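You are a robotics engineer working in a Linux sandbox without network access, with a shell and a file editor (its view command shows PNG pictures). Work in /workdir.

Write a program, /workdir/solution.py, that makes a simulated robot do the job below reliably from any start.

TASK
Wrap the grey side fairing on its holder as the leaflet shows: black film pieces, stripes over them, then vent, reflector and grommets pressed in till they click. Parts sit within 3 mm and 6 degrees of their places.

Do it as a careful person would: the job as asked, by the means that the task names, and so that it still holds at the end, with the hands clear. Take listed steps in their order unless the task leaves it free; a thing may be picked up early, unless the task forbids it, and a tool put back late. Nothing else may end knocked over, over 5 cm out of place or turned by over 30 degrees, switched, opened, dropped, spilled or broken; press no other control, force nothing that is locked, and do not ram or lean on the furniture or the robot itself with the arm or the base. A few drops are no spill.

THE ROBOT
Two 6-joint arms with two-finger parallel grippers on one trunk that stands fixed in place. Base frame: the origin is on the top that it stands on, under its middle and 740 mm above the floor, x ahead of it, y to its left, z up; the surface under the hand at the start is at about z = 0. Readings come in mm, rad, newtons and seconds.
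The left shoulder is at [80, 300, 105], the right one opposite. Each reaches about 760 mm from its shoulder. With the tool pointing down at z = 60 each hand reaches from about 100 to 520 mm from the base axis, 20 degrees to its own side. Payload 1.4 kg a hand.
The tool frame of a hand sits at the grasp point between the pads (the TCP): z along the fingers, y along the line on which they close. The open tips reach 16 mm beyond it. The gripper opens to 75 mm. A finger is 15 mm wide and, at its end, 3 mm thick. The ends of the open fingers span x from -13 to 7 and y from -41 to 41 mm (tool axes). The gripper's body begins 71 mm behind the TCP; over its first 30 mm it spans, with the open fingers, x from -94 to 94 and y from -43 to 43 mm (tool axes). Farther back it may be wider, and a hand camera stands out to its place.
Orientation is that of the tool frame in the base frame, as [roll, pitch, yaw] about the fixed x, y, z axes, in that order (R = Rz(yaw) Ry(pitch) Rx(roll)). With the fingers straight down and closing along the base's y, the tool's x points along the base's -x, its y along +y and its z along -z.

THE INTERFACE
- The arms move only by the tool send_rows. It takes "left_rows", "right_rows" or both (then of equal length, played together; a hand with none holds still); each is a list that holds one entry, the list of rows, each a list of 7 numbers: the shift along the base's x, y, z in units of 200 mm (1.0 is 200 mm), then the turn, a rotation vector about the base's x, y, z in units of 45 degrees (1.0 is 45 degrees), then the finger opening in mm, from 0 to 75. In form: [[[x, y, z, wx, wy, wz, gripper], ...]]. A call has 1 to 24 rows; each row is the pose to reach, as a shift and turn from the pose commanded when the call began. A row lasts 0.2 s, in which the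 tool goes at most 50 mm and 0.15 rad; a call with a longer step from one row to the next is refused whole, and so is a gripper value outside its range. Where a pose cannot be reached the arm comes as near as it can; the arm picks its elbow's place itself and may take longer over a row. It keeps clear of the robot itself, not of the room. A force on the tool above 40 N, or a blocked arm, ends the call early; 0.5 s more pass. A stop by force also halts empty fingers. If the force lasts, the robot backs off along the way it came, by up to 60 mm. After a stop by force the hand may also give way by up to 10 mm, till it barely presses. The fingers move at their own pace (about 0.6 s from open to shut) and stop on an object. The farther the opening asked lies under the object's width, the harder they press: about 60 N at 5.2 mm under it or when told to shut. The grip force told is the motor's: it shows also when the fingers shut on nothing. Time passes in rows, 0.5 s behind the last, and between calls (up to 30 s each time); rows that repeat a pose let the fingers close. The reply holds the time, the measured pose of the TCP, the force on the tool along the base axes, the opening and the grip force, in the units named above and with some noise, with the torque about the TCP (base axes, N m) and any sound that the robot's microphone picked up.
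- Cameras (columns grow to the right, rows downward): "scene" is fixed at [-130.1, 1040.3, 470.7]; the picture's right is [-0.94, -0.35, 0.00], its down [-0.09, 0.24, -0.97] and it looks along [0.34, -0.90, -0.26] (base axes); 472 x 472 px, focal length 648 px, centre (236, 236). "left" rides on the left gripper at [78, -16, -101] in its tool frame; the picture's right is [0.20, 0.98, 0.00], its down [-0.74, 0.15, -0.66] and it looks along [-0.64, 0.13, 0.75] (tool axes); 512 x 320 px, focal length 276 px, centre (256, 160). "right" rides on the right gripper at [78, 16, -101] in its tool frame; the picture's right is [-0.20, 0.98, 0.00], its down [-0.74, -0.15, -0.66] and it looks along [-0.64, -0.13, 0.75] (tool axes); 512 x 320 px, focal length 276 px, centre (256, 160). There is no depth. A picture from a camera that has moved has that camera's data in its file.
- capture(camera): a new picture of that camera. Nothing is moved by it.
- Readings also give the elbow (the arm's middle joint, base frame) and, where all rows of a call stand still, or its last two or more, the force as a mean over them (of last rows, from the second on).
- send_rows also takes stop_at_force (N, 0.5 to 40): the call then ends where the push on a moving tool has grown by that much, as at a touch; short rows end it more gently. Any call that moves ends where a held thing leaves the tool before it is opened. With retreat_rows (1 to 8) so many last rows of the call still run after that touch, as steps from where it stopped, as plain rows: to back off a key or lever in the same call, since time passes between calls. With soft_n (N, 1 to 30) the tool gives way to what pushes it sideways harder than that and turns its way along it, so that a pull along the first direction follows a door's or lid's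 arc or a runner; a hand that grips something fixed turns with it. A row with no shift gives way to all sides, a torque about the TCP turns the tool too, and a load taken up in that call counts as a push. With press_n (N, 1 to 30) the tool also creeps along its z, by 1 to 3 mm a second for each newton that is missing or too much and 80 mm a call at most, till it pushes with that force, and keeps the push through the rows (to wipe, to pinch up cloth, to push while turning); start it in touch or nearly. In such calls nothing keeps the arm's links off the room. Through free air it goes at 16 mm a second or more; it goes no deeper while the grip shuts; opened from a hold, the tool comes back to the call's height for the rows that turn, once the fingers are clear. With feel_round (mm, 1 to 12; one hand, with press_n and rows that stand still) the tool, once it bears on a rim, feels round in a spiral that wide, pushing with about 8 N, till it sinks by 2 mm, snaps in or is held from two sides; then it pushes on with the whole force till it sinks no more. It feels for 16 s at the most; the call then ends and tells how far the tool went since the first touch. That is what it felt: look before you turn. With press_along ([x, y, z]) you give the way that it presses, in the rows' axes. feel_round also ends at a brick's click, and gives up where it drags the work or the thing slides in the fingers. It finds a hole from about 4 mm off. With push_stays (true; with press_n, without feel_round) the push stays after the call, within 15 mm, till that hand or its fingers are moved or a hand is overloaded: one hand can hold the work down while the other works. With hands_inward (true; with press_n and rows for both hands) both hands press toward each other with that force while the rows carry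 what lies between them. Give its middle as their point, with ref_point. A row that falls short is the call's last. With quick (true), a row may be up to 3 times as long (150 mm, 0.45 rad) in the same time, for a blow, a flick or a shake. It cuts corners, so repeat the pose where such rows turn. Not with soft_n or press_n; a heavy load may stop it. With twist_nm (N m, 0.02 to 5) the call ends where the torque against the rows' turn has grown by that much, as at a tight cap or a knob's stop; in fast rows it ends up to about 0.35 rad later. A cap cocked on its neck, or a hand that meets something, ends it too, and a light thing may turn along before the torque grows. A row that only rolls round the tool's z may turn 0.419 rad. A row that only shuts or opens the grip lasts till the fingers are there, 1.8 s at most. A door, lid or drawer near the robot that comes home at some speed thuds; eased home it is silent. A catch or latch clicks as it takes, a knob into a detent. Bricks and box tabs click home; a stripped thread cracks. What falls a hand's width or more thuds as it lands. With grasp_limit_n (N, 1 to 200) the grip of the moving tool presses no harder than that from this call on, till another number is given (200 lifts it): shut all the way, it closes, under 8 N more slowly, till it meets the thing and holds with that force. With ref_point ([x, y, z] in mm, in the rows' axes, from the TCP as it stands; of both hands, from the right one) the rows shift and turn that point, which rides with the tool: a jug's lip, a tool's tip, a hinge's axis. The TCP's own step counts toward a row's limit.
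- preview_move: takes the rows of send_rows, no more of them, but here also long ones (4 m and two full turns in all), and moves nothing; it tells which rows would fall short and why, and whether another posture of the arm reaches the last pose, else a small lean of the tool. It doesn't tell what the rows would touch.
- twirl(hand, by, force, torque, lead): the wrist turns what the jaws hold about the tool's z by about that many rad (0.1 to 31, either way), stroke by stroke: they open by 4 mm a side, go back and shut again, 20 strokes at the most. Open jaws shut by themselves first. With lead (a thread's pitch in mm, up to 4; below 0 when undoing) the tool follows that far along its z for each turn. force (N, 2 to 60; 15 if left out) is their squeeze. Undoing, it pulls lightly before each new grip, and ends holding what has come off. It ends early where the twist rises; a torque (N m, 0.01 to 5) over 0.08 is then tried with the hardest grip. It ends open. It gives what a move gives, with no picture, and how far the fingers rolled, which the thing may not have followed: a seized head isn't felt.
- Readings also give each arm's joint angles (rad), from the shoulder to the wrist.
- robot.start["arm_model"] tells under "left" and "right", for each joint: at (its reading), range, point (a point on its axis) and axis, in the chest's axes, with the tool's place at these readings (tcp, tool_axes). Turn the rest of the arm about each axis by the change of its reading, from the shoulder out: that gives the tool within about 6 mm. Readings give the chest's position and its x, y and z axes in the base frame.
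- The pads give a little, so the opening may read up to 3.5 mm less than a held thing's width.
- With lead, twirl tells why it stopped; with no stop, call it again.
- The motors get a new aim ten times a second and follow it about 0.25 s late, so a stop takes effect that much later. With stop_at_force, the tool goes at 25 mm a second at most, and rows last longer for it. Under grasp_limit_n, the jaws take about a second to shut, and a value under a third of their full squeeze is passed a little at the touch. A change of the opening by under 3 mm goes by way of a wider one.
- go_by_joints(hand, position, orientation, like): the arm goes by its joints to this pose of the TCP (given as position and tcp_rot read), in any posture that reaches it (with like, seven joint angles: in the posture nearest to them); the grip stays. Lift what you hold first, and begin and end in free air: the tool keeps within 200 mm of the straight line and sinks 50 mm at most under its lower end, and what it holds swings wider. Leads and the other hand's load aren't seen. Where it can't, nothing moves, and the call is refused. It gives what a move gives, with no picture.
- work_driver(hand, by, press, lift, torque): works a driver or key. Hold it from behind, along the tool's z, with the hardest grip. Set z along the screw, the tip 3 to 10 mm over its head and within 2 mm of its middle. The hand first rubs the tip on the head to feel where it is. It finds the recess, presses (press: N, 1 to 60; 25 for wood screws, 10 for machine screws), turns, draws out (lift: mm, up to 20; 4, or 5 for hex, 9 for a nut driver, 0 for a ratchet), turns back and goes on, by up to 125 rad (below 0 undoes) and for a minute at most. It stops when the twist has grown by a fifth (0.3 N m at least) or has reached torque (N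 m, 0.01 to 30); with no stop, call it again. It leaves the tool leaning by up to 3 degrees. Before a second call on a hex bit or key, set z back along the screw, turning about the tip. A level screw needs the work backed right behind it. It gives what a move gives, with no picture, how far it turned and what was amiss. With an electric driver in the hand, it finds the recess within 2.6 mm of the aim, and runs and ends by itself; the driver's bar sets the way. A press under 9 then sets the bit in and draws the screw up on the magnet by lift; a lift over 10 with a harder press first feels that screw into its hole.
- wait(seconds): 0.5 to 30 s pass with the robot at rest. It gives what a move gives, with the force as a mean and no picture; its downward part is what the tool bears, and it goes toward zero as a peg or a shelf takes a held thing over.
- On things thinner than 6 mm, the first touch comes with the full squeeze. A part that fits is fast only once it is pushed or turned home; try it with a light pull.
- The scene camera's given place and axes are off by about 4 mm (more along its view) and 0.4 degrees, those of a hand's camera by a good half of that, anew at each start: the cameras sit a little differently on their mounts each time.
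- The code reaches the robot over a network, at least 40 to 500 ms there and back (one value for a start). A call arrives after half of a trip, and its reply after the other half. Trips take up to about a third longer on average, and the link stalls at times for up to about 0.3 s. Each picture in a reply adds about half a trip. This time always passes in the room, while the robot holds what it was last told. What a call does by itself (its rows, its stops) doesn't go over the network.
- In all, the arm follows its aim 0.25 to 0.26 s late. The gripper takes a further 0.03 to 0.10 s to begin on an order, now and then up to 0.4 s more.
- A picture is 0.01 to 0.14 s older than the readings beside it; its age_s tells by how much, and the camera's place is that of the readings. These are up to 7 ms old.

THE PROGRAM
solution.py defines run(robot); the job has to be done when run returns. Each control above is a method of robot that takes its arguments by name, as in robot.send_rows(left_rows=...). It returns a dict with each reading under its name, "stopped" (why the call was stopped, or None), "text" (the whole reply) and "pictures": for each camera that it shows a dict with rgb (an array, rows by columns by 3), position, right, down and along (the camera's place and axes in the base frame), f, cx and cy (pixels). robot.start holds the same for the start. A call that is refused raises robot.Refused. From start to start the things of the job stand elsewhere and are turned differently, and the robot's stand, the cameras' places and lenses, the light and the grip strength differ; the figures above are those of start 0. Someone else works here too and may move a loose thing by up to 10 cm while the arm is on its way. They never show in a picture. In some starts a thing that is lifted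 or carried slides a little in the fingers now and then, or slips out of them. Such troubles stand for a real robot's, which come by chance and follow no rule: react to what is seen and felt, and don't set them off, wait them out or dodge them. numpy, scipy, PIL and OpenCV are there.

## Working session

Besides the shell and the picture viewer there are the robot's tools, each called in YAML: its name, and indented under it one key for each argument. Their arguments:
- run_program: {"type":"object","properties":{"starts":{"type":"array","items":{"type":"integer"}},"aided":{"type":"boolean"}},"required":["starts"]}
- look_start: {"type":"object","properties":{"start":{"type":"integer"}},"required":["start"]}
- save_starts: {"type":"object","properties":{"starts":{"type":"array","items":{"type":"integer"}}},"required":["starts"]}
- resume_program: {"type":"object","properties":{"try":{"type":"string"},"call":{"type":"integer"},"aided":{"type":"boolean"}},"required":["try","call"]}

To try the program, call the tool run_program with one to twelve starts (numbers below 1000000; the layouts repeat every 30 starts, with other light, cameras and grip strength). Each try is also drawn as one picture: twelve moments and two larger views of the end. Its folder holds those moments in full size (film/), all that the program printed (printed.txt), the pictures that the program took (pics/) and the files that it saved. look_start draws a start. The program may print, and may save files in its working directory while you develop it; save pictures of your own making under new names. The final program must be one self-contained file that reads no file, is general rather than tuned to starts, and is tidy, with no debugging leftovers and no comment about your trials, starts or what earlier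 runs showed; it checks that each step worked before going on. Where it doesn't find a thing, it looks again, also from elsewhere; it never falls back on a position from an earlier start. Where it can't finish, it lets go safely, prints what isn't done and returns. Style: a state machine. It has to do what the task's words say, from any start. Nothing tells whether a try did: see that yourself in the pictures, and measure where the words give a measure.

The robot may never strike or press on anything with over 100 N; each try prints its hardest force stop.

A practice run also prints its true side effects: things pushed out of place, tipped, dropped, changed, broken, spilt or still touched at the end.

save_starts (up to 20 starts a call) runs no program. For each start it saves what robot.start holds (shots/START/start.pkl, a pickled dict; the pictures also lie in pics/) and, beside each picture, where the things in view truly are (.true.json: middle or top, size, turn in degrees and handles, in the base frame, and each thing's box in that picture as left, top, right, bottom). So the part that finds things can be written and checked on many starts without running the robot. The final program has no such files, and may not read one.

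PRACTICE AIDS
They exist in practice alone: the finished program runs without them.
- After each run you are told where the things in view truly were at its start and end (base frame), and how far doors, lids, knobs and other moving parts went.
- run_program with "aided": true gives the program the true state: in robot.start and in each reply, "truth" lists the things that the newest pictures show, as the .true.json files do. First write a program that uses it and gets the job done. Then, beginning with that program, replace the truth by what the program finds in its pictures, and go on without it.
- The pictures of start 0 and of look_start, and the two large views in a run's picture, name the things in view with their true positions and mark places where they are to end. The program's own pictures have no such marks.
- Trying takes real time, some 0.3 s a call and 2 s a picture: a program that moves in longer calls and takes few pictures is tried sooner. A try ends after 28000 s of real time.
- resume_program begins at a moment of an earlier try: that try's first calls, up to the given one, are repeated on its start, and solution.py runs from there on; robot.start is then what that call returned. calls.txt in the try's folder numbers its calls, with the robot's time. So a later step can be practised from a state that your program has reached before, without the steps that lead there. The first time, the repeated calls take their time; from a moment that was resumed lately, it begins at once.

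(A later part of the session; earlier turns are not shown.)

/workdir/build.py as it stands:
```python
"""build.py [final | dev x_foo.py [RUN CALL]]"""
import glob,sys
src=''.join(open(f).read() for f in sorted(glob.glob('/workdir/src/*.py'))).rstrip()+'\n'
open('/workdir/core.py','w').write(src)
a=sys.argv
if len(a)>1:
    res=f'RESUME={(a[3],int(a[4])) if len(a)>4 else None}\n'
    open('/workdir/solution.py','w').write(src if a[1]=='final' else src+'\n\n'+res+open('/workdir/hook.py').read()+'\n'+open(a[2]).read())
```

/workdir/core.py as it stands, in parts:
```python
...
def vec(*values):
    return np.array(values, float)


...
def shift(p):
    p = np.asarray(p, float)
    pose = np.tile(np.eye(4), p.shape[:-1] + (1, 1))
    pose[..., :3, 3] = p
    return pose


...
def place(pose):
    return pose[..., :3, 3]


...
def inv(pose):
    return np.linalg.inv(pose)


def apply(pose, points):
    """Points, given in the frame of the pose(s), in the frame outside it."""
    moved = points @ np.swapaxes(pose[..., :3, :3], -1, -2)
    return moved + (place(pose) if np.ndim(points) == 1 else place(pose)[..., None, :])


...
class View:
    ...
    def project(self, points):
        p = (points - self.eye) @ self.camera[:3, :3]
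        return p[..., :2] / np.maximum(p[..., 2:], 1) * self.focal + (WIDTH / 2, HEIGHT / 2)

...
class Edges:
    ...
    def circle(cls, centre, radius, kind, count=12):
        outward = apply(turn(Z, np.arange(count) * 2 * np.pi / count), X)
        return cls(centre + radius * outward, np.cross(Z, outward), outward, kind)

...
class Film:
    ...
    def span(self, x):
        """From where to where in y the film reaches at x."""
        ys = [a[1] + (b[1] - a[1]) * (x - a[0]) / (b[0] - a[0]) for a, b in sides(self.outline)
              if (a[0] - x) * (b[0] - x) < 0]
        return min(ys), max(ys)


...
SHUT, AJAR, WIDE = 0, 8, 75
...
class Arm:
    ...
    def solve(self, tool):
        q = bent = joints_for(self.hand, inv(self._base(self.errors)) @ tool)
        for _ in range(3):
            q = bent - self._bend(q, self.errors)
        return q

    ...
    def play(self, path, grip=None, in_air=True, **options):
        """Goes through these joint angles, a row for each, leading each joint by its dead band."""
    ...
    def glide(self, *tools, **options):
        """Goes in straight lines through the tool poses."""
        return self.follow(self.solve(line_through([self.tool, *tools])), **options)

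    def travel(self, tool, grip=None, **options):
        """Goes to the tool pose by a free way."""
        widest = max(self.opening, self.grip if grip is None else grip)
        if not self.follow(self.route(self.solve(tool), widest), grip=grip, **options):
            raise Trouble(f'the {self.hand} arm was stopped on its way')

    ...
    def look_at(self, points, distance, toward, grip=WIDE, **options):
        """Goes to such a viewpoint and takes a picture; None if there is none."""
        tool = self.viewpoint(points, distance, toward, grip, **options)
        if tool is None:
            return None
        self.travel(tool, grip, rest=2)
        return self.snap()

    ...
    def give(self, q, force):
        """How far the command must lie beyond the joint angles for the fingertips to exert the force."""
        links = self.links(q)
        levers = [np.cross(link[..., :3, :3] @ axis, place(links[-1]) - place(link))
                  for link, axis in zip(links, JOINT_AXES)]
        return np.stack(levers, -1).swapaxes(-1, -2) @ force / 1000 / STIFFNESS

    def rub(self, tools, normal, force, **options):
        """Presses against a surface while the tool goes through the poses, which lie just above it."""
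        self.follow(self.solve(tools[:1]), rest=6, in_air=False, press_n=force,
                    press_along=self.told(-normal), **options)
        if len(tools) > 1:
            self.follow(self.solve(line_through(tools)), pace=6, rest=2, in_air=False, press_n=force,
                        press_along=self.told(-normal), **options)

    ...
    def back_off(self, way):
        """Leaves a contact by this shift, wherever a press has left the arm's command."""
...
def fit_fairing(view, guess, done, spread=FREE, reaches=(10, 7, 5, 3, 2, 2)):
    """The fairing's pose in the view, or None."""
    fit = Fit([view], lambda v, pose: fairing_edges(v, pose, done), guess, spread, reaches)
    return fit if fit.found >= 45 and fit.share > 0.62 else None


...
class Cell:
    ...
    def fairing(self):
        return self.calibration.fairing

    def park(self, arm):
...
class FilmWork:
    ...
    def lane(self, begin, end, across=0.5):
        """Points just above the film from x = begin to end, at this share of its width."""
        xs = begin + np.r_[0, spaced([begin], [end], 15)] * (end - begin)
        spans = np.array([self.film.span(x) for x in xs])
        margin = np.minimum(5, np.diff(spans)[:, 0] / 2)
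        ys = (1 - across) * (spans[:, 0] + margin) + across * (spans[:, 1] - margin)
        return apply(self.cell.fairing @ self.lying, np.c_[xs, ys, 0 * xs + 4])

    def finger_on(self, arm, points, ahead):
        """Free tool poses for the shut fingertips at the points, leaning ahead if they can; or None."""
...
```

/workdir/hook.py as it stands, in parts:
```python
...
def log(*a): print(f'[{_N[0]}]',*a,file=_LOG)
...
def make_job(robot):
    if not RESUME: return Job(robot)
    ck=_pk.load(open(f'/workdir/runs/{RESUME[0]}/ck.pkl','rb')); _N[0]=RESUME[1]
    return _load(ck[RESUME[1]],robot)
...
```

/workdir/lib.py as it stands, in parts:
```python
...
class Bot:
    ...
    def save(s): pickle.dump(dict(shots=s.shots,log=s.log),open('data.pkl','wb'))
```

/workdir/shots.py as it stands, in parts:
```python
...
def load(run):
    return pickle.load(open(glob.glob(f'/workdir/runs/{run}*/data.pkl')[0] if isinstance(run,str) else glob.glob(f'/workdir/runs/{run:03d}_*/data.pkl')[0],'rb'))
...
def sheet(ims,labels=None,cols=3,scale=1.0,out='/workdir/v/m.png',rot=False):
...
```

View /workdir/v/m.png

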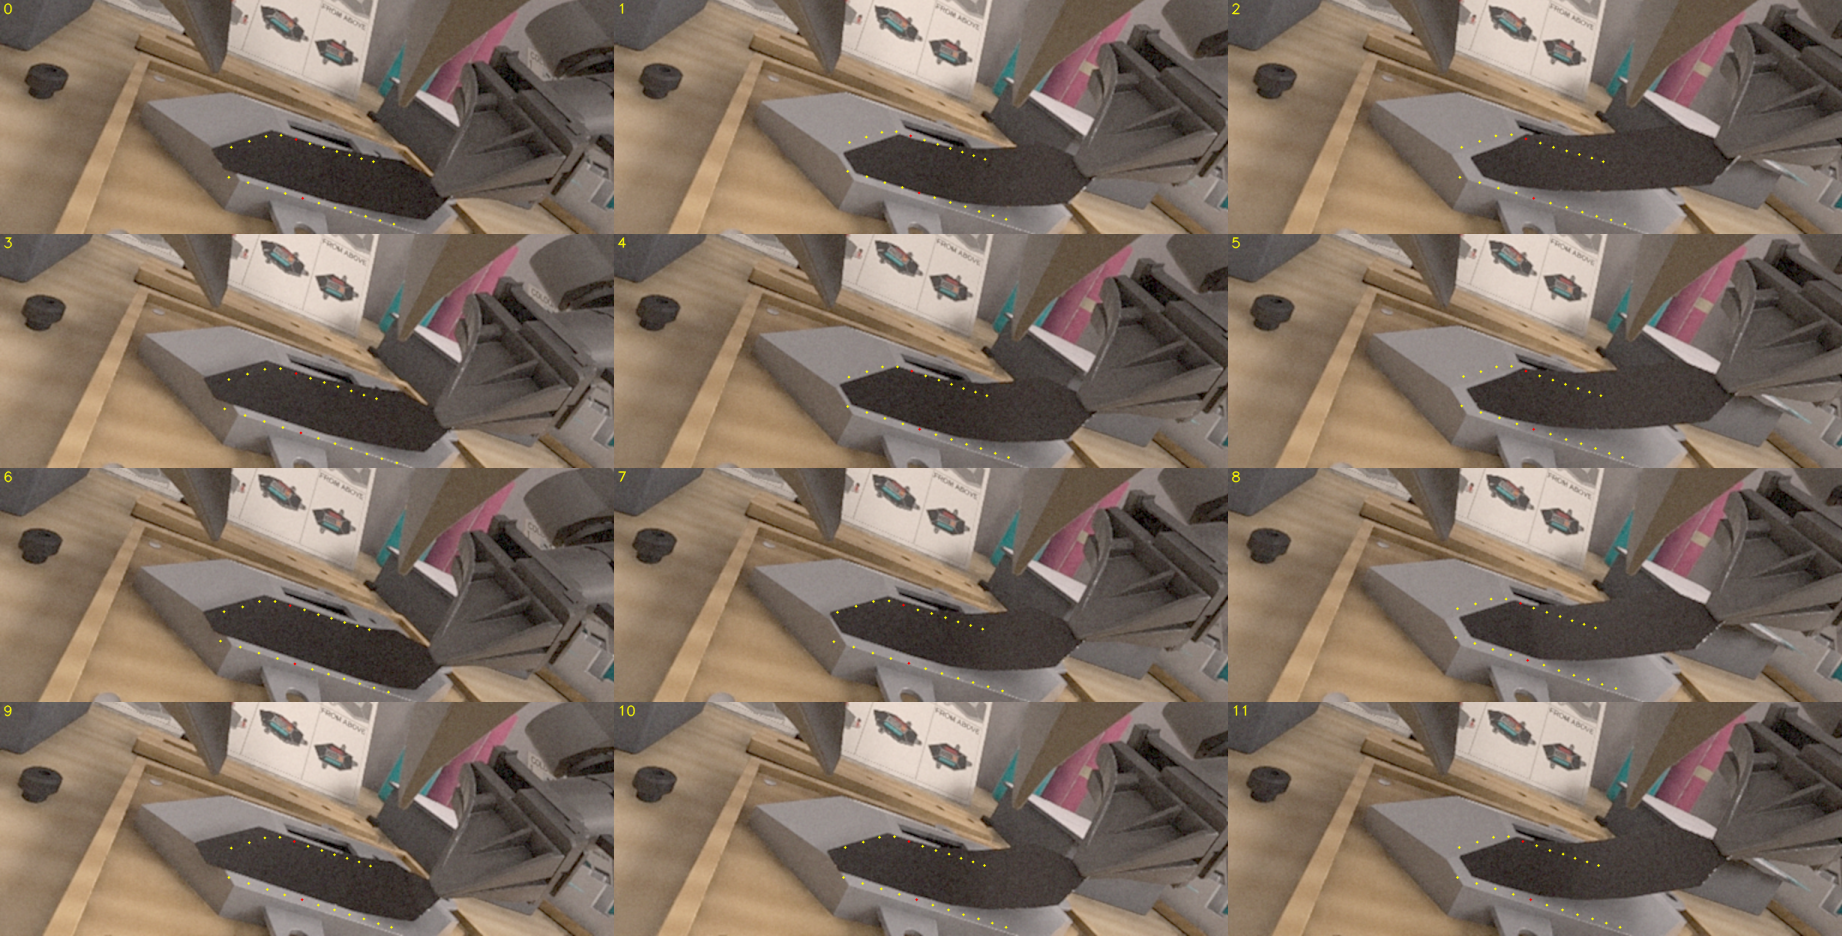

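```bash
cd /workdir; for r in 010 011 012; do echo "=== $r"; awk '/^def run/,0' runs/${r}_start3/solution.py | cut -c1-220 | head -60; cut -c1-200 runs/${r}_start3/printed.txt | head -40; done
```

```text
=== 010
def run(robot):
    b=TBot(robot)
    try:
        for h in SIDE:
            p,R=b.pose(h); b.line(h,p+A(0,0,70),ry(D(-15))@R)
        h='right'; R=pinch(h,0,D(40)); tab=A(368,-253,71)
        b.to(h,tab+A(-40,0,70),R,'joint',g=30)
        b.to(h,tab+A(-45,0,0),R)
        print('hold tests')
        for i in range(3): b.grip(h,30,1)
        for i in range(2): b.grip(h,30,4)
        o=robot.wait(seconds=2); b.last=o; print(b.pose(h)[0]-b.cmd[h][0],o['text'])
        b.grip(h,12,1); b.grip(h,12,1); b.grip(h,0,1); b.grip(h,0,1); b.grip(h,30,1); b.grip(h,12,3); b.grip(h,0,3); b.grip(h,20,3)
        print('small steps')
        for d in [(0,0,1)]*5+[(0,0,-1)]*5+[(1,0,0)]*4+[(0,1,0)]*4+[(-2,-2,0)]*2:
            b.line(h,b.cmd[h][0]+d)
        def both(t,own=True):
            b.snap('left',t)
            if own: b.snap('right',t)
            print(t,b.tip(h)[0],[(x['centre'],x['yaw'],x['tilt'],x['foot_top_z']) for x in b.shots[-1]['truth'] if 'long' in x['name']])
        b.to(h,tab,R,step=10,g=20)
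        b.grip(h,0,1)
        b.to(h,tab+A(5,0,120),R,step=12)
        b.to(h,tab+A(-30,20,160),R,step=20)
        b.joint('left',A(330,120,190),ry(D(-15))@DOWN)
        b.look('left',W(-10,-35,45),230,(0.6,-0.5,-0.6),zmin=110,pix=(256,80))
        Rp=pinch(h,D(90),D(40),D(-18.8))
        print(Rp)
        b.to(h,W(10,-38.5,200),Rp,'joint'); both('hover')
        for x,z in ((10,170),(10,150),(20,130),(40,100),(55,70),(62,55),(75,55),(60,50),(60,40)):
            b.to(h,W(x,-38.5-(z-34)*.1,z),Rp,step=6); both(f'x{x}z{z}')
        b.grip(h,14,1); both('open')
        b.to(h,W(90,-38.5,42),Rp,step=6); both('out')
        b.to(h,W(110,-38.5,100),Rp); both('away')
    finally: b.save()
1.4 left cmd [397.7 295.9 182.7] err [-0.1  0.3 -3.1] [-0.23  0.56  0.06] F [-3.3  0.2 -2.5] g 75.0 0.1 
2.7 right cmd [ 399.2 -295.2  189.1] err [-1.   0.3 -2.3] [0.13 0.67 0.17] F [-2.8 -0.9 -2.3] g 75.0 0.0 
6.2 right cmd [ 318.31 -256.26  163.78] err [-0.81  0.86  0.12] [-0.2   0.29  0.44] F [ 2.  -1.3  2.8] g 30.3 0.1 
7.6 right cmd [ 313.05 -255.93   93.87] err [-0.45  0.93  1.33] [-0.04 -0.01  0.29] F [-0.2 -1.4  2. ] g 30.3 0.1 
hold tests
8.5 right cmd [ 313.05 -255.93   93.87] err [-0.45  0.93  1.73] [-0.04 -0.01  0.29] F [ 0.1 -0.4  1. ] g 30.3 0.1 
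9.4 right cmd [ 313.05 -255.93   93.87] err [-0.55  0.93  1.63] [-0.04 -0.01  0.29] F [-0.7 -0.5  1.4] g 30.3 0.1 
10.4 right cmd [ 313.05 -255.93   93.87] err [-0.55  0.93  1.63] [-0.04 -0.01  0.29] F [-1.2  0.   0.3] g 30.3 0.1 
11.9 right cmd [ 313.05 -255.93   93.87] err [-0.55  0.93  1.53] [-0.04 -0.01  0.29] F [-0.3 -0.9  0.5] g 30.3 0.1 
13.4 right cmd [ 313.05 -255.93   93.87] err [-0.55  0.93  1.43] [ 0.07 -0.01  0.29] F [ 0.2 -0.5  0.5] g 30.3 0.0 
[-0.65  0.93  1.33] t: 16.1
left_position: [397.7, 295.9, 180.2]
left_tcp_rot: [-3.131, 0.235, -3.141]
left_ft_force: [0.5, 0.0, 0.3]
left_mean force: [-0.25, 0.25, -0.43]
left_moment: [0.01, 0.03, 0.0]
left_opening: 75.0
left_gripper_force: 0.1
left_joint angles: [0.007, 0.229, 0.0, 1.333, 1.342, 1.562, 0.007]
left_elbow: [140.0, 299.1, 362.2]
right_position: [312.4, -255.0, 95.2]
right_tcp_rot: [2.257, -0.115, 1.532]
right_ft_force: [-0.6, -1.3, 0.5]
right_mean force: [-0.31, -0.32, 0.45]
right_moment: [-0.02, 0.05, 0.01]
right_opening: 30.3
right_gripper_force: 0.1
right_joint angles: [-0.047, -0.897, 0.0, 2.82, 0.332, 1.491, 1.653]
right_elbow: [-126.0, -291.0, 270.0]
chest position: [0.1, -0.1, 104.9]
chest axes: [[1.0, 0.0, 0.0], [0.0, 1.0, 0.0], [0.0, 0.0, 1.0]]
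17.3 right cmd [ 313.05 -255.93   93.87] err [-0.95  0.63  0.13] [0.07 0.04 0.01] F [-0.4  0.9 -0.1] g 12.2 0.1 
18.2 right cmd [ 313.05 -255.93   93.87] err [-0.95  0.63  0.13] [0.07 0.04 0.01] F [-0.4  0.5 -0.8] g 12.2 0.0 
19.4 right cmd [ 313.05 -255.93   93.87] err [-0.95  0.83  0.13] [0.07 0.04 0.01] F [-0.3  0.   0. ] g 0.0 39.5 
20.3 right cmd [ 313.05 -255.93   93.87] err [-0.95  0.83  0.13] [0.07 0.04 0.01] F [-0.7  0.6  0.2] g 0.0 38.4 
21.4 right cmd [ 313.05 -255.93   93.87] err [-0.95  0.93  0.13] [0.07 0.04 0.13] F [ 0.5 -0.8  0.1] g 29.9 0.1 
23.0 right cmd [ 313.05 -255.93   93.87] err [-0.85  0.73  0.13] [0.07 0.04 0.01] F [-1.4  0.8  0.5] g 12.1 0.0 
24.5 right cmd [ 313.05 -255.93   93.87] err [-0.95  0.83  0.13] [0.07 0.04 0.13] F [ 0.4 -0.1  0.7] g 0.0 41.8 
26.0 right cmd [ 313.05 -255.93   93.87] err [-0.95  1.03  0.13] [0.07 0.04 0.13] F [-0.2 -0.1  0.4] g 20.1 0.0 
small steps
=== 011
def run(robot):
    b=TBot(robot); b.g['right']=0
    try:
        h='right'; Rp=pinch(h,D(90),D(40),D(-18.8)); home=b.cmd['left']
        def see(t):
            b.snap('left',t)
            print('>>',t,b.tip(h)[0],[(x['centre'],x['yaw'],x['tilt'],x['foot_top_z']) for x in b.shots[-1]['truth'] if 'long' in x['name'] or 'grey' in x['name']])
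        def pull(t):
            b.line(h,b.cmd[h][0]+A(0,-5,0)); see(t)
        see('start')
        b.last=robot.wait(seconds=20); pull('after wait')
        Rl=ry(D(-18.8))@rz(D(-30))@DOWN; n=-Rl[:,2]
        for F in (1,5):
            P=W(-55,-32,36)
            b.to('left',P+n*40,Rl,'joint',g=0); b.to('left',P+n*8,Rl,fix=1); see('pre')
            o=b.grip('left',0,8,press_n=F); print('tip',b.tip('left')[0]-P,(b.tip('left')[0]-P)@n); see('press')
            b.cmd['left']=b.pose('left')
            b.line('left',b.cmd['left'][0]+n*30); b.joint('left',*home,g=75); see(f'pressed{F}'); pull(f'pull{F}')
        for dz in (20,20,20,20,20):
            b.line(h,b.cmd[h][0]+A(0,dz*.45,dz),step=8); see('lift')
    finally: b.save()
>> start [ 279.91 -102.67   56.74] [([288.0, -33.0, 50.0], -91.0, 19, [31.0, 70.0]), ([317.0, -41.0, 27.0], -90.0, 0, [12.0, 42.0])]
95.2 right cmd [ 278.1 -120.2   81.9] err [-0.1  2.1  0.5] [ 0.48 -0.21  0.25] F [ 0.4  2.9 -0.1] g 0.0 53.6 
>> after wait [ 279.73 -105.26   57.32] [([288.0, -35.0, 50.0], -93.0, 22, [31.0, 70.0]), ([317.0, -42.0, 27.0], -90.0, 0, [12.0, 42.0])]
97.4 left cmd [266.04  12.44  92.7 ] err [-1.94  0.96  1.9 ] [-0.66  0.01 -0.52] F [-0.2  1.  -0.2] g 0.0 42.1 
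98.3 left cmd [276.34  12.14  62.3 ] err [-1.44 -0.64  3.1 ] [-0.49 -0.02 -0.36] F [-0.2  1.3  1. ] g 0.0 42.4 
99.3 left cmd [277.79  12.78  59.2 ] err [-1.39 -1.58  3.7 ] [-0.56 -0.11 -0.24] F [0.1 0.9 0.9] g 0.0 41.4 
>> pre [ 279.73 -105.17   57.32] [([288.0, -35.0, 50.0], -92.0, 21, [31.0, 70.0]), ([317.0, -42.0, 27.0], -90.0, 0, [12.0, 42.0])]
101.9 left cmd [277.79  12.78  59.2 ] err [ 0.91 -0.58 -4.4 ] [-0.4  -0.08 -0.32] F [ 0.7 -2.1  0.7] g 0.0 42.2 
tip [-0.21  0.01  0.1 ] 0.16459352843003436
>> press [ 279.72 -105.27   57.22] [([288.0, -35.0, 50.0], -93.0, 21, [31.0, 70.0]), ([317.0, -42.0, 27.0], -90.0, 0, [12.0, 42.0])]
103.2 left cmd [269.03  12.2   83.2 ] err [ 0.37  0.5  -6.9 ] [ 0.44  0.47 -0.14] F [ 1.7 -2.   0.6] g 0.0 41.4 
104.5 left cmd [238.4  16.9 130.2] err [ 1.  -0.4 -3.9] [ 0.46 -0.   -0.04] F [-1.2 -2.5  0.7] g 75.0 0.2 
>> pressed1 [ 279.72 -105.27   57.22] [([288.0, -35.0, 50.0], -93.0, 21, [31.0, 70.0]), ([317.0, -42.0, 27.0], -90.0, 0, [12.0, 42.0])]
105.8 right cmd [ 278.1 -125.2   81.9] err [-1.4  1.7 -0.1] [ 0.66 -0.05  0.46] F [ 0.1  0.7 -0.8] g 0.0 53.3 
>> pull1 [ 278.13 -110.48   56.74] [([287.0, -41.0, 50.0], -90.0, 19, [30.0, 70.0]), ([317.0, -42.0, 27.0], -90.0, 0, [12.0, 42.0])]
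108.0 left cmd [266.04  12.44  92.7 ] err [-0.04  0.86 -1.1 ] [-0.31  0.26 -0.24] F [-0.4  0.7 -0.2] g 0.0 39.9 
109.0 left cmd [276.34  12.14  62.3 ] err [ 0.56 -0.24 -0.8 ] [-0.15  0.1  -0.  ] F [0.4 0.  0.2] g 0.0 39.8 
109.9 left cmd [275.79  12.38  63.1 ] err [ 0.71 -0.38 -1.6 ] [-0.15  0.1  -0.  ] F [ 0.1 -0.6  0.8] g 0.0 39.8 
>> pre [ 278.13 -110.39   56.73] [([287.0, -41.0, 50.0], -90.0, 19, [30.0, 69.0]), ([317.0, -42.0, 27.0], -90.0, 0, [12.0, 42.0])]
112.6 left cmd [275.79  12.38  63.1 ] err [ 3.91 -0.28 -9.9 ] [-0.37 -0.03 -0.09] F [-1.1  0.2  3.7] g 0.0 39.6 
tip [ 0.78 -0.06 -1.49] -1.6637831014072992
>> press [ 278.13 -110.48   56.74] [([287.0, -41.0, 50.0], -90.0, 19, [30.0, 69.0]), ([317.0, -42.0, 27.0], -90.0, 0, [12.0, 42.0])]
113.9 left cmd [270.03  12.1   81.6 ] err [  1.67   1.8  -13.3 ] [ 0.92  0.7  -0.  ] F [-0.3  0.1 -1.3] g 0.0 40.0 
115.3 left cmd [238.4  16.9 130.2] err [ 3.6  1.9 -9.9] [0.64 0.22 0.36] F [ 1.7 -3.4  1.9] g 74.8 0.1 
>> pressed5 [ 278.13 -110.39   56.73] [([287.0, -41.0, 50.0], -90.0, 19, [30.0, 69.0]), ([317.0, -42.0, 27.0], -90.0, 0, [12.0, 42.0])]
116.6 right cmd [ 278.1 -130.2   81.9] err [-1.2  3.8  1.3] [ 1.15 -0.25  0.71] F [3.1 3.8 0.3] g 0.0 53.6 
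>> pull5 [ 278.25 -113.06   58.23] [([286.0, -43.0, 50.0], -93.0, 21, [30.0, 70.0]), ([317.0, -42.0, 27.0], -90.0, 0, [12.0, 42.0])]
118.2 right cmd [ 278.1 -121.2  101.9] err [-5.9 -0.4 -4. ] [0.44 0.72 0.73] F [-1.4  1.5 -1. ] g 0.0 53.4 
>> lift [ 274.01 -108.57   72.76] [([284.0, -41.0, 57.0], -96.0, 26, [30.0, 85.0]), ([317.0, -42.0, 27.0], -90.0, 0, [12.0, 42.0])]
119.9 right cmd [ 278.1 -112.2  121.9] err [-8.8 -1.8 -6.8] [0.11 1.66 0.8 ] F [-0.1 -0.1 -0.3] g 0.0 53.9 
>> lift [ 271.54 -101.06   89.86] [([283.0, -37.0, 67.0], -99.0, 33, [32.0, 101.0]), ([318.0, -42.0, 28.0], -90.0, 1, [11.0, 45.0])]
121.6 right cmd [ 278.1 -103.2  141.9] err [-10.8  -1.4  -7.7] [0.18 2.8  0.92] F [-0.9 -0.1 -2.4] g 0.0 54.1 
>> lift [269.8  -91.5  108.87] [([281.0, -32.0, 77.0], -102.0, 41, [34.0, 119.0]), ([319.0, -42.0, 29.0], -90.0, 2, [10.0, 47.0])]
123.3 right cmd [278.1 -94.2 161.9] err [-6.4 -2.3 -5.2] [-0.11  1.62  0.29] F [ 0.9  0.3 -0.2] g 0.0 53.5 
>> lift [275.14 -83.21 131.62] [([292.0, -31.0, 91.0], -109.0, 51, [39.0, 142.0]), ([318.0, -41.0, 27.0], -90.0, 0, [12.0, 42.0])]
125.0 right cmd [278.1 -85.2 181.9] err [-2.9 -0.9 -3.6] [0.25 0.33 0.17] F [-1.2 -0.6 -1.4] g 0.0 53.3 
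>> lift [279.35 -72.36 153.49] [([299.0, -31.0, 102.0], -120.0, 61, [40.0, 164.0]), ([318.0, -41.0, 27.0], -90.0, 0, [12.0, 42.0])]
=== 012
def run(robot):
    b=TBot(robot)
    try:
        for h in SIDE:
            p,R=b.pose(h); b.line(h,p+A(0,0,30),ry(D(-5))@R)
        for h in SIDE:
            b.line(h,A(420,SIDE[h]*280+(-20),140),ry(D(-5))@DOWN)
            for g in (75,50,25,10,0):
                b.grip(h,g,2,verbose=False); b.snap(h,f'g{g}')
            b.line(h,b.cmd[h][0]+A(0,0,50),ry(D(-20))@DOWN,g=75)
        b.joint('left',A(330,100,140),DOWN)
        b.joint('right',A(330,-200,190),ry(D(-20))@DOWN)
        b.look('right',(340,100,200),300,(0,1,0),zmin=90,pix=(256,90))
        for ro,g in ((0,75),(-45,75),(-75,75),(-75,0),(45,75),(100,75),(135,75),(135,0)):
            R=rz(D(ro-40))@DOWN; w=A(340,100,140+166)
            if margin('left',w+R@TOOL,R)<0.02: print('skip',ro); continue
            b.joint('left',w+R@TOOL,R,g=g); b.snap('right',f'ro{ro}')
    finally: b.save()
0.8 left cmd [397.7 295.9 142.7] err [ 1.6  0.2 -2.1] [-0.23  0.02  0.04] F [1.5 0.2 0.1] g 75.0 0.1 
1.8 right cmd [ 399.2 -295.3  149.1] err [-0.6  0.6 -2.1] [-0.07  0.19  0.23] F [-2.3 -0.2 -2.3] g 75.0 0.0 
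2.9 left cmd [420. 260. 140.] err [ 0.  -0.5  0. ] [-0.21  0.02 -0.11] F [-4.3  1.3 -2.1] g 75.0 0.1 
12.4 left cmd [420. 260. 190.] err [-1.5  0.3 -0.8] [-0.25  0.4   0.  ] F [-0.1  0.3 -1.4] g 74.6 0.1 
13.4 right cmd [ 420. -300.  140.] err [-1.9  2.   1.7] [0.2  0.07 0.22] F [-3.4  0.3 -0.8] g 75.0 0.1 
22.9 right cmd [ 420. -300.  190.] err [-1.3  0.8 -1. ] [ 0.09  0.58 -0.06] F [-0.7 -0.6 -1. ] g 74.6 0.0 
24.6 left cmd [330. 100. 140.] err [2.  1.3 2.1] [-0.2  -0.52  0.2 ] F [-0.6  0.3  0.3] g 74.6 0.0 
26.2 right cmd [ 330. -200.  190.] err [-1.1 -0.9 -0.3] [-0.14  0.4   0.33] F [ 2.6 -0.1  0.7] g 74.6 0.1 
33.1 left cmd [306.29 128.28 139.72] err [ 0.81  0.82 -1.52] [0.4  0.34 0.37] F [-0.1 -0.4  0.8] g 74.6 0.0 
35.4 left cmd [336.17 143.83 139.72] err [ 0.33  0.47 -1.02] [ 0.17 -0.01  0.28] F [-0.5 -0.2  0.4] g 74.6 0.1 
37.3 left cmd [358.6  139.88 139.72] err [ 0.1   0.82 -1.52] [0.04 0.08 0.37] F [-0.7  0.2 -0.7] g 74.6 0.1 
39.0 left cmd [358.6  139.88 139.72] err [ 0.2   0.92 -1.32] [0.04 0.08 0.2 ] F [ 2.6 -0.7  1.2] g 0.0 42.7 
43.3 left cmd [296.17  96.17 139.72] err [0.53 0.73 0.08] [-0.1   0.11 -0.1 ] F [-1.9  1.5 -1.3] g 74.6 0.1 
46.0 left cmd [318.    61.89 139.72] err [-0.3   0.11 -0.72] [0.05 0.08 0.08] F [0.4 0.  0.5] g 74.6 0.0 
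skip 135
skip 135
```

```bash
cd /workdir; cat > x_stick.py <<'E'
@dev
def run(robot):
    job=make_job(robot); w=job.state.__self__; c=job.cell
    film=w.film; arm=w.helper; h=w.holder; facet=c.fairing@w.lying; n=facet[:3,2]; out=[]
    T0=shift(8*n)@h.tool; h.glide(T0,pace=4,rest=2)
    at=lambda x,z: shift(facet[:3,:3]@vec(x,0,z))@T0
    x0=film.hold[0]+100
    def snap(v=None):
        v=v or arm.snap(); o=[r for r in _REC if r[0]=='capture'][-1][2]
        f=fit_fairing(v,c.fairing,c.done); T=(f.pose if f else c.fairing)@w.lying
        im=cv2.resize(o['pictures'][arm.hand]['rgb'],None,fx=2,fy=2,interpolation=cv2.INTER_CUBIC); im=(255*(im/255.)**0.55).astype(np.uint8)
        for dx in range(-60,41,10):
            for y in film.span(x0+dx):
                u=(v.project(apply(T,vec(x0+dx,y,0)))*2).astype(int); cv2.circle(im,tuple(map(int,u)),2,(255,0,0) if dx==0 else (255,255,0),-1)
        out.append(im); np.save('ims.npy',np.array(out))
    for F,hold,D in ((6,10,0),(6,2,-12),(6,2,12),(13,2,0),(6,-1,0),(6,-2,0)):
        pts=w.lane(x0+D,x0+D)[:1]-4*n
        tools=w.finger_on(arm,pts,facet[:3,0])
        arm.travel(shift(16*n)@tools[0],SHUT); arm.glide(shift(7*n)@tools[0],pace=8,rest=2)
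        qt=arm.solve(shift(2*n)@tools[0]); qd=qt+arm.give(qt,-F*n); qu=arm.solve(shift(9*n)@tools[0])
        if hold>1: arm.play(np.array([qt]+[qd]*hold),in_air=False)
        elif hold==-1: arm.rub(shift(4*n)@tools,n,6)
        else:
            q2=arm.solve(shift(2*n+10*facet[:3,0])@tools[0]); q2=q2+arm.give(q2,-F*n+F*facet[:3,0])
            arm.play(np.array([qt,qd,qd,(qd+q2)/2,q2,q2]),in_air=False)
        log('pressed',apply(inv(facet),place(arm.tool))-apply(inv(facet),pts[0]),arm.force)
        if hold==-1: arm.back_off(25*n)
        else: arm.play(np.array([qt,qu,qu])); arm.glide(shift(25*n)@tools[0])
        P=apply(facet,np.array([(x0+dx,y,z) for dx in (-50,0,50) for y in (-15,15) for z in (3,15)]))
        snap(arm.look_at(P,190,vec(0.75,-0.5,-0.4)))
        for x,z in ((0,45),):
            h.glide(at(x,z),pace=5,rest=2,in_air=False); snap(); log(F,hold,D,'lag',(place(at(x,z))-place(h.tool)).round(1),h.force)
        c.park(arm)
        h.glide(at(55,80),at(90,130),at(90,150),pace=10,rest=2); h.glide(at(50,62),at(0,0),pace=10,rest=2)
E
python3 build.py dev x_stick.py 017_start3 62
```

```text
(no output)
```

resume_program:
  try: "017_start3"
  call: 62

```text
start 3: the program ran to its end; ended at 225 s after 41 calls; force stops 0; side effects: wp front is still touched; picture: runs/027_start3/film.png
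truly, at the start (base frame, mm): long black film piece middle [434.0, -257.0, 70.0], turned 180.0 degrees; teal vinyl stripe middle [402.0, -413.0, 70.0], turned 180.0 degrees; tapered black film piece middle [429.0, 196.0, 70.0], turned 0.0 degrees; red vinyl stripe middle [391.0, 354.0, 70.0], turned 0.0 degrees; pointed black film piece middle [390.0, 277.0, 70.0], turned 0.0 degrees; short black film piece middle [380.0, -337.0, 70.0], turned 180.0 degrees; black vent grille middle [193.0, 224.0, 10.0], turned 10.0 degrees; orange reflector middle [343.0, 241.0, 10.0], turned 175.0 degrees; rubber grommet middle [345.0, 146.0, 9.0], turned 39.0 degrees; rubber grommet middle [547.0, 66.0, 9.0], turned -1.0 degrees; rubber grommet middle [481.0, -183.0, 16.0], turned -51.0 degrees; liner block middle [459.0, 270.0, 35.0], turned -90.0 degrees; liner block middle [459.0, -330.0, 35.0], turned -90.0 degrees; orange felt squeegee middle [237.0, -358.0, 5.0], turned -59.0 degrees; stepped side panel middle [394.0, -520.0, 64.0], turned -90.0 degrees; grey side fairing middle [318.0, -41.0, 27.0], turned -90.0 degrees
truly, at the end (base frame, mm): long black film piece middle [280.0, -21.0, 54.0], turned -88.0 degrees; teal vinyl stripe middle [403.0, -413.0, 70.0], turned 179.0 degrees; tapered black film piece middle [429.0, 196.0, 70.0], turned 0.0 degrees; red vinyl stripe middle [391.0, 354.0, 70.0], turned 0.0 degrees; pointed black film piece middle [390.0, 277.0, 70.0], turned 0.0 degrees; short black film piece middle [382.0, -336.0, 70.0], turned 179.0 degrees; orange reflector middle [343.0, 241.0, 10.0], turned 175.0 degrees; rubber grommet middle [345.0, 146.0, 9.0], turned 39.0 degrees; rubber grommet middle [547.0, 66.0, 9.0], turned -1.0 degrees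; rubber grommet middle [481.0, -183.0, 16.0], turned -51.0 degrees; grey side fairing middle [317.0, -46.0, 31.0], turned -88.0 degrees; fittings board middle [481.0, -31.0, 8.0], turned -95.0 degrees; orange felt squeegee middle [237.0, -358.0, 5.0], turned -59.0 degrees; liner block middle [461.0, -329.0, 35.0], turned -91.0 degrees; liner block middle [459.0, 270.0, 35.0], turned -90.0 degrees; side fairing leaflet middle [671.0, -7.0, 133.0], turned -90.0 degrees
DEV CRASH
```

```bash
cd /workdir; grep -v " fit " runs/027_start3/log.txt | cut -c1-200; python3 -c "
import numpy as np
from shots import sheet
I=np.load('runs/027_start3/ims.npy')
sheet([i[::-1,::-1][300:,200:900] for i in I],range(12),cols=4,scale=0.6)"
```

```text
[66] pressed [ 2.49 -0.96  2.09] [-3.   0.3  5.2]
[72] 6 10 0 lag [0.3 1.4 2.2] [-0.5 -0.4 -1.2]
[78] pressed [ 0.32 -0.67  2.21] [-3.  -1.8  5.9]
[84] 6 2 -12 lag [0.5 0.2 1.3] [ 0.1 -0.3 -1.5]
[90] pressed [ 1.89 -0.46  2.03] [-2.2 -0.6  5.8]
[96] 6 2 12 lag [0.8 0.4 1.1] [ 0.3 -0.2 -0.2]
[102] pressed [ 0.86 -0.22  7.03] [-5.2 -0.4 16.3]
[102] Traceback (most recent call last):
  File "solution.py", line 1420, in run
    try: main(_Robot(robot))
         ~~~~^^^^^^^^^^^^^^^
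  File "solution.py", line 1489, in run
    else: arm.play(np.array([qt,qu,qu])); arm.glide(shift(25*n)@tools[0])
          ~~~~~~~~^^^^^^^^^^^^^^^^^^^^^^
  File "solution.py", line 716, in play
    done = self.send(tcps, [self.grip if grip is None else grip] * len(tcps), **options)
  File "solution.py", line 697, in send
    reply = self.robot.send_rows(**{self.hand + '_rows': self._rows(part, part_grips)}, **options)
  File "solution.py", line 1400, in call
    o=getattr(s.r,name)(**k); _REC.append((name,k,o)); _N[0]+=1
           ~~~~~~~~~~~~^^
Refused: row 1 steps farther than a row can; nothing moved

[102] cpu 2.227830882
```

View /workdir/v/m.png

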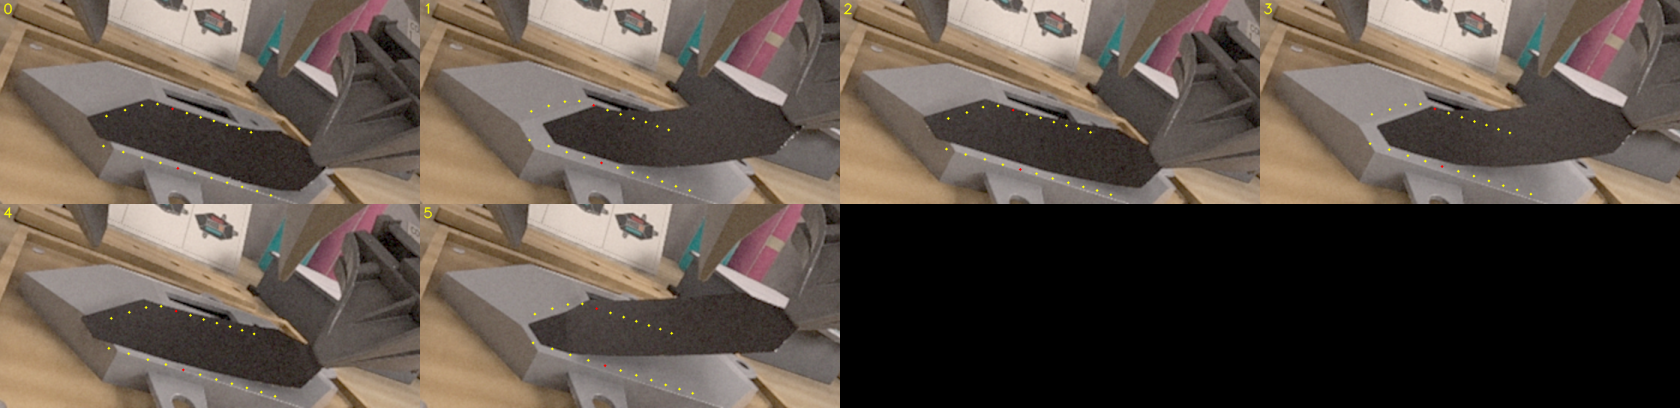

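```bash
cd /workdir; cat > x_stick.py <<'E'
@dev
def run(robot):
    job=make_job(robot); w=job.state.__self__; c=job.cell
    film=w.film; arm=w.helper; h=w.holder; facet=c.fairing@w.lying; n=facet[:3,2]; out=[]
    T0=shift(8*n)@h.tool; h.glide(T0,pace=4,rest=2)
    at=lambda x,z: shift(facet[:3,:3]@vec(x,0,z))@T0
    x0=film.hold[0]+70
    def snap(v=None):
        v=v or arm.snap(); o=[r for r in _REC if r[0]=='capture'][-1][2]
        f=fit_fairing(v,c.fairing,c.done); T=(f.pose if f else c.fairing)@w.lying
        im=cv2.resize(o['pictures'][arm.hand]['rgb'],None,fx=2,fy=2,interpolation=cv2.INTER_CUBIC); im=(255*(im/255.)**0.55).astype(np.uint8)
        for dx in range(-40,41,10):
            for y in film.span(x0+dx):
                u=(v.project(apply(T,vec(x0+dx,y,0)))*2).astype(int); cv2.circle(im,tuple(map(int,u)),2,(255,0,0) if dx==0 else (255,255,0),-1)
        out.append(im); np.save('ims.npy',np.array(out))
    for P in ([],[(0,.5)],[(x,a) for x in (-18,-9,0,9,18) for a in (0,.25,.5,.75,1)]):
        if P:
            pts=np.array([w.lane(x0+x,x0+x,a)[0]-4*n for x,a in P])
            tools=w.finger_on(arm,pts,facet[:3,0])
            arm.travel(shift(16*n)@tools[0],SHUT); arm.glide(shift(7*n)@tools[0],pace=8,rest=2)
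            qt=arm.solve(shift(2*n)@tools); qd=qt+arm.give(qt,-6*n); qu=arm.solve(shift(9*n)@tools)
            arm.play(np.stack([qu,qt,qd,qd,qt,qu],1).reshape(-1,6))
            arm.glide(shift(25*n)@tools[-1])
        P=apply(facet,np.array([(x0+dx,y,z) for dx in (-30,0,70) for y in (-15,15) for z in (3,15)]))
        snap(arm.look_at(P,200,vec(0.75,-0.55,-0.35)))
        lags=[]
        for s in range(24,115,5):
            g=at(0.4*s-3,0.8*s-17); h.glide(g,pace=5,rest=1,in_air=False); lags.append((place(g)-place(h.tool))@(facet[:3,:3]@vec(-0.6,0,0.8)))
            if s in (59,79,99): snap()
        log('lags',np.round(lags,1))
        c.park(arm)
        h.glide(at(55,80),at(90,130),at(90,150),pace=10,rest=2); h.glide(at(50,62),at(0,0),pace=10,rest=2)
E
python3 build.py dev x_stick.py 017_start3 62
```

```text
(no output)
```

resume_program:
  try: "017_start3"
  call: 62

```text
start 3: the program ran to its end; ended at 291 s after 92 calls; force stops 0; side effects: none; picture: runs/028_start3/film.png
truly, at the start (base frame, mm): long black film piece middle [434.0, -257.0, 70.0], turned 180.0 degrees; teal vinyl stripe middle [402.0, -413.0, 70.0], turned 180.0 degrees; tapered black film piece middle [429.0, 196.0, 70.0], turned 0.0 degrees; red vinyl stripe middle [391.0, 354.0, 70.0], turned 0.0 degrees; pointed black film piece middle [390.0, 277.0, 70.0], turned 0.0 degrees; short black film piece middle [380.0, -337.0, 70.0], turned 180.0 degrees; black vent grille middle [193.0, 224.0, 10.0], turned 10.0 degrees; orange reflector middle [343.0, 241.0, 10.0], turned 175.0 degrees; rubber grommet middle [345.0, 146.0, 9.0], turned 39.0 degrees; rubber grommet middle [547.0, 66.0, 9.0], turned -1.0 degrees; rubber grommet middle [481.0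, -183.0, 16.0], turned -51.0 degrees; liner block middle [459.0, 270.0, 35.0], turned -90.0 degrees; liner block middle [459.0, -330.0, 35.0], turned -90.0 degrees; orange felt squeegee middle [237.0, -358.0, 5.0], turned -59.0 degrees; stepped side panel middle [394.0, -520.0, 64.0], turned -90.0 degrees; grey side fairing middle [318.0, -41.0, 27.0], turned -90.0 degrees
truly, at the end (base frame, mm): long black film piece middle [284.0, -18.0, 36.0], turned -89.0 degrees; teal vinyl stripe middle [403.0, -413.0, 70.0], turned 179.0 degrees; tapered black film piece middle [429.0, 196.0, 70.0], turned 0.0 degrees; red vinyl stripe middle [391.0, 354.0, 70.0], turned 0.0 degrees; pointed black film piece middle [390.0, 277.0, 70.0], turned 0.0 degrees; short black film piece middle [382.0, -336.0, 70.0], turned 179.0 degrees; black vent grille middle [193.0, 224.0, 10.0], turned 10.0 degrees; orange reflector middle [343.0, 241.0, 10.0], turned 175.0 degrees; rubber grommet middle [345.0, 146.0, 9.0], turned 39.0 degrees; rubber grommet middle [547.0, 66.0, 9.0], turned -1.0 degrees; rubber grommet middle [481.0, -183.0, 16.0], turned -51.0 degrees; grey side fairing middle [317.0, -41.0, 27.0], turned -90.0 degrees; fittings board middle [481.0, -31.0, 8.0], turned -95.0 degrees; liner block middle [459.0, 270.0, 35.0], turned -90.0 degrees; orange felt squeegee middle [237.0, -358.0, 5.0], turned -59.0 degrees; liner block middle [461.0, -329.0, 35.0], turned -91.0 degrees
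```

```bash
cd /workdir; grep -v " fit " runs/028_start3/log.txt | cut -c1-200; python3 -c "
import numpy as np
from shots import sheet
I=np.load('runs/028_start3/ims.npy')
sheet([i[::-1,::-1][240:,200:900] for i in I],range(12),cols=4,scale=0.65)"
```

```text
[87] lags [ 0.4 -0.1  1.2  2.6  2.8  1.8  3.1  4.1  4.3  6.   7.2  8.8 10.5 11.9  2.6  0.1  1.7  0.7  0.1]
[118] lags [-0.7  0.2  0.5  2.6  3.   2.6  3.1  1.   1.3  0.1  1.1  0.4  1.7  0.8  0.5  1.1  0.6  2.9  2.5]
[126]   ! send_rows ['left_rows'] stopped in row 17 (right hand): the held thing left the tool; the commanded pose is now the measured one
[151] lags [ 0.  -0.3 -0.1  0.1 -0.1  0.3  0.4  0.6  0.8  1.1  1.3  0.6  0.9  0.4  0.8  0.3  0.1 -0.2 -0.4]
[154] cpu 3.140718803
```

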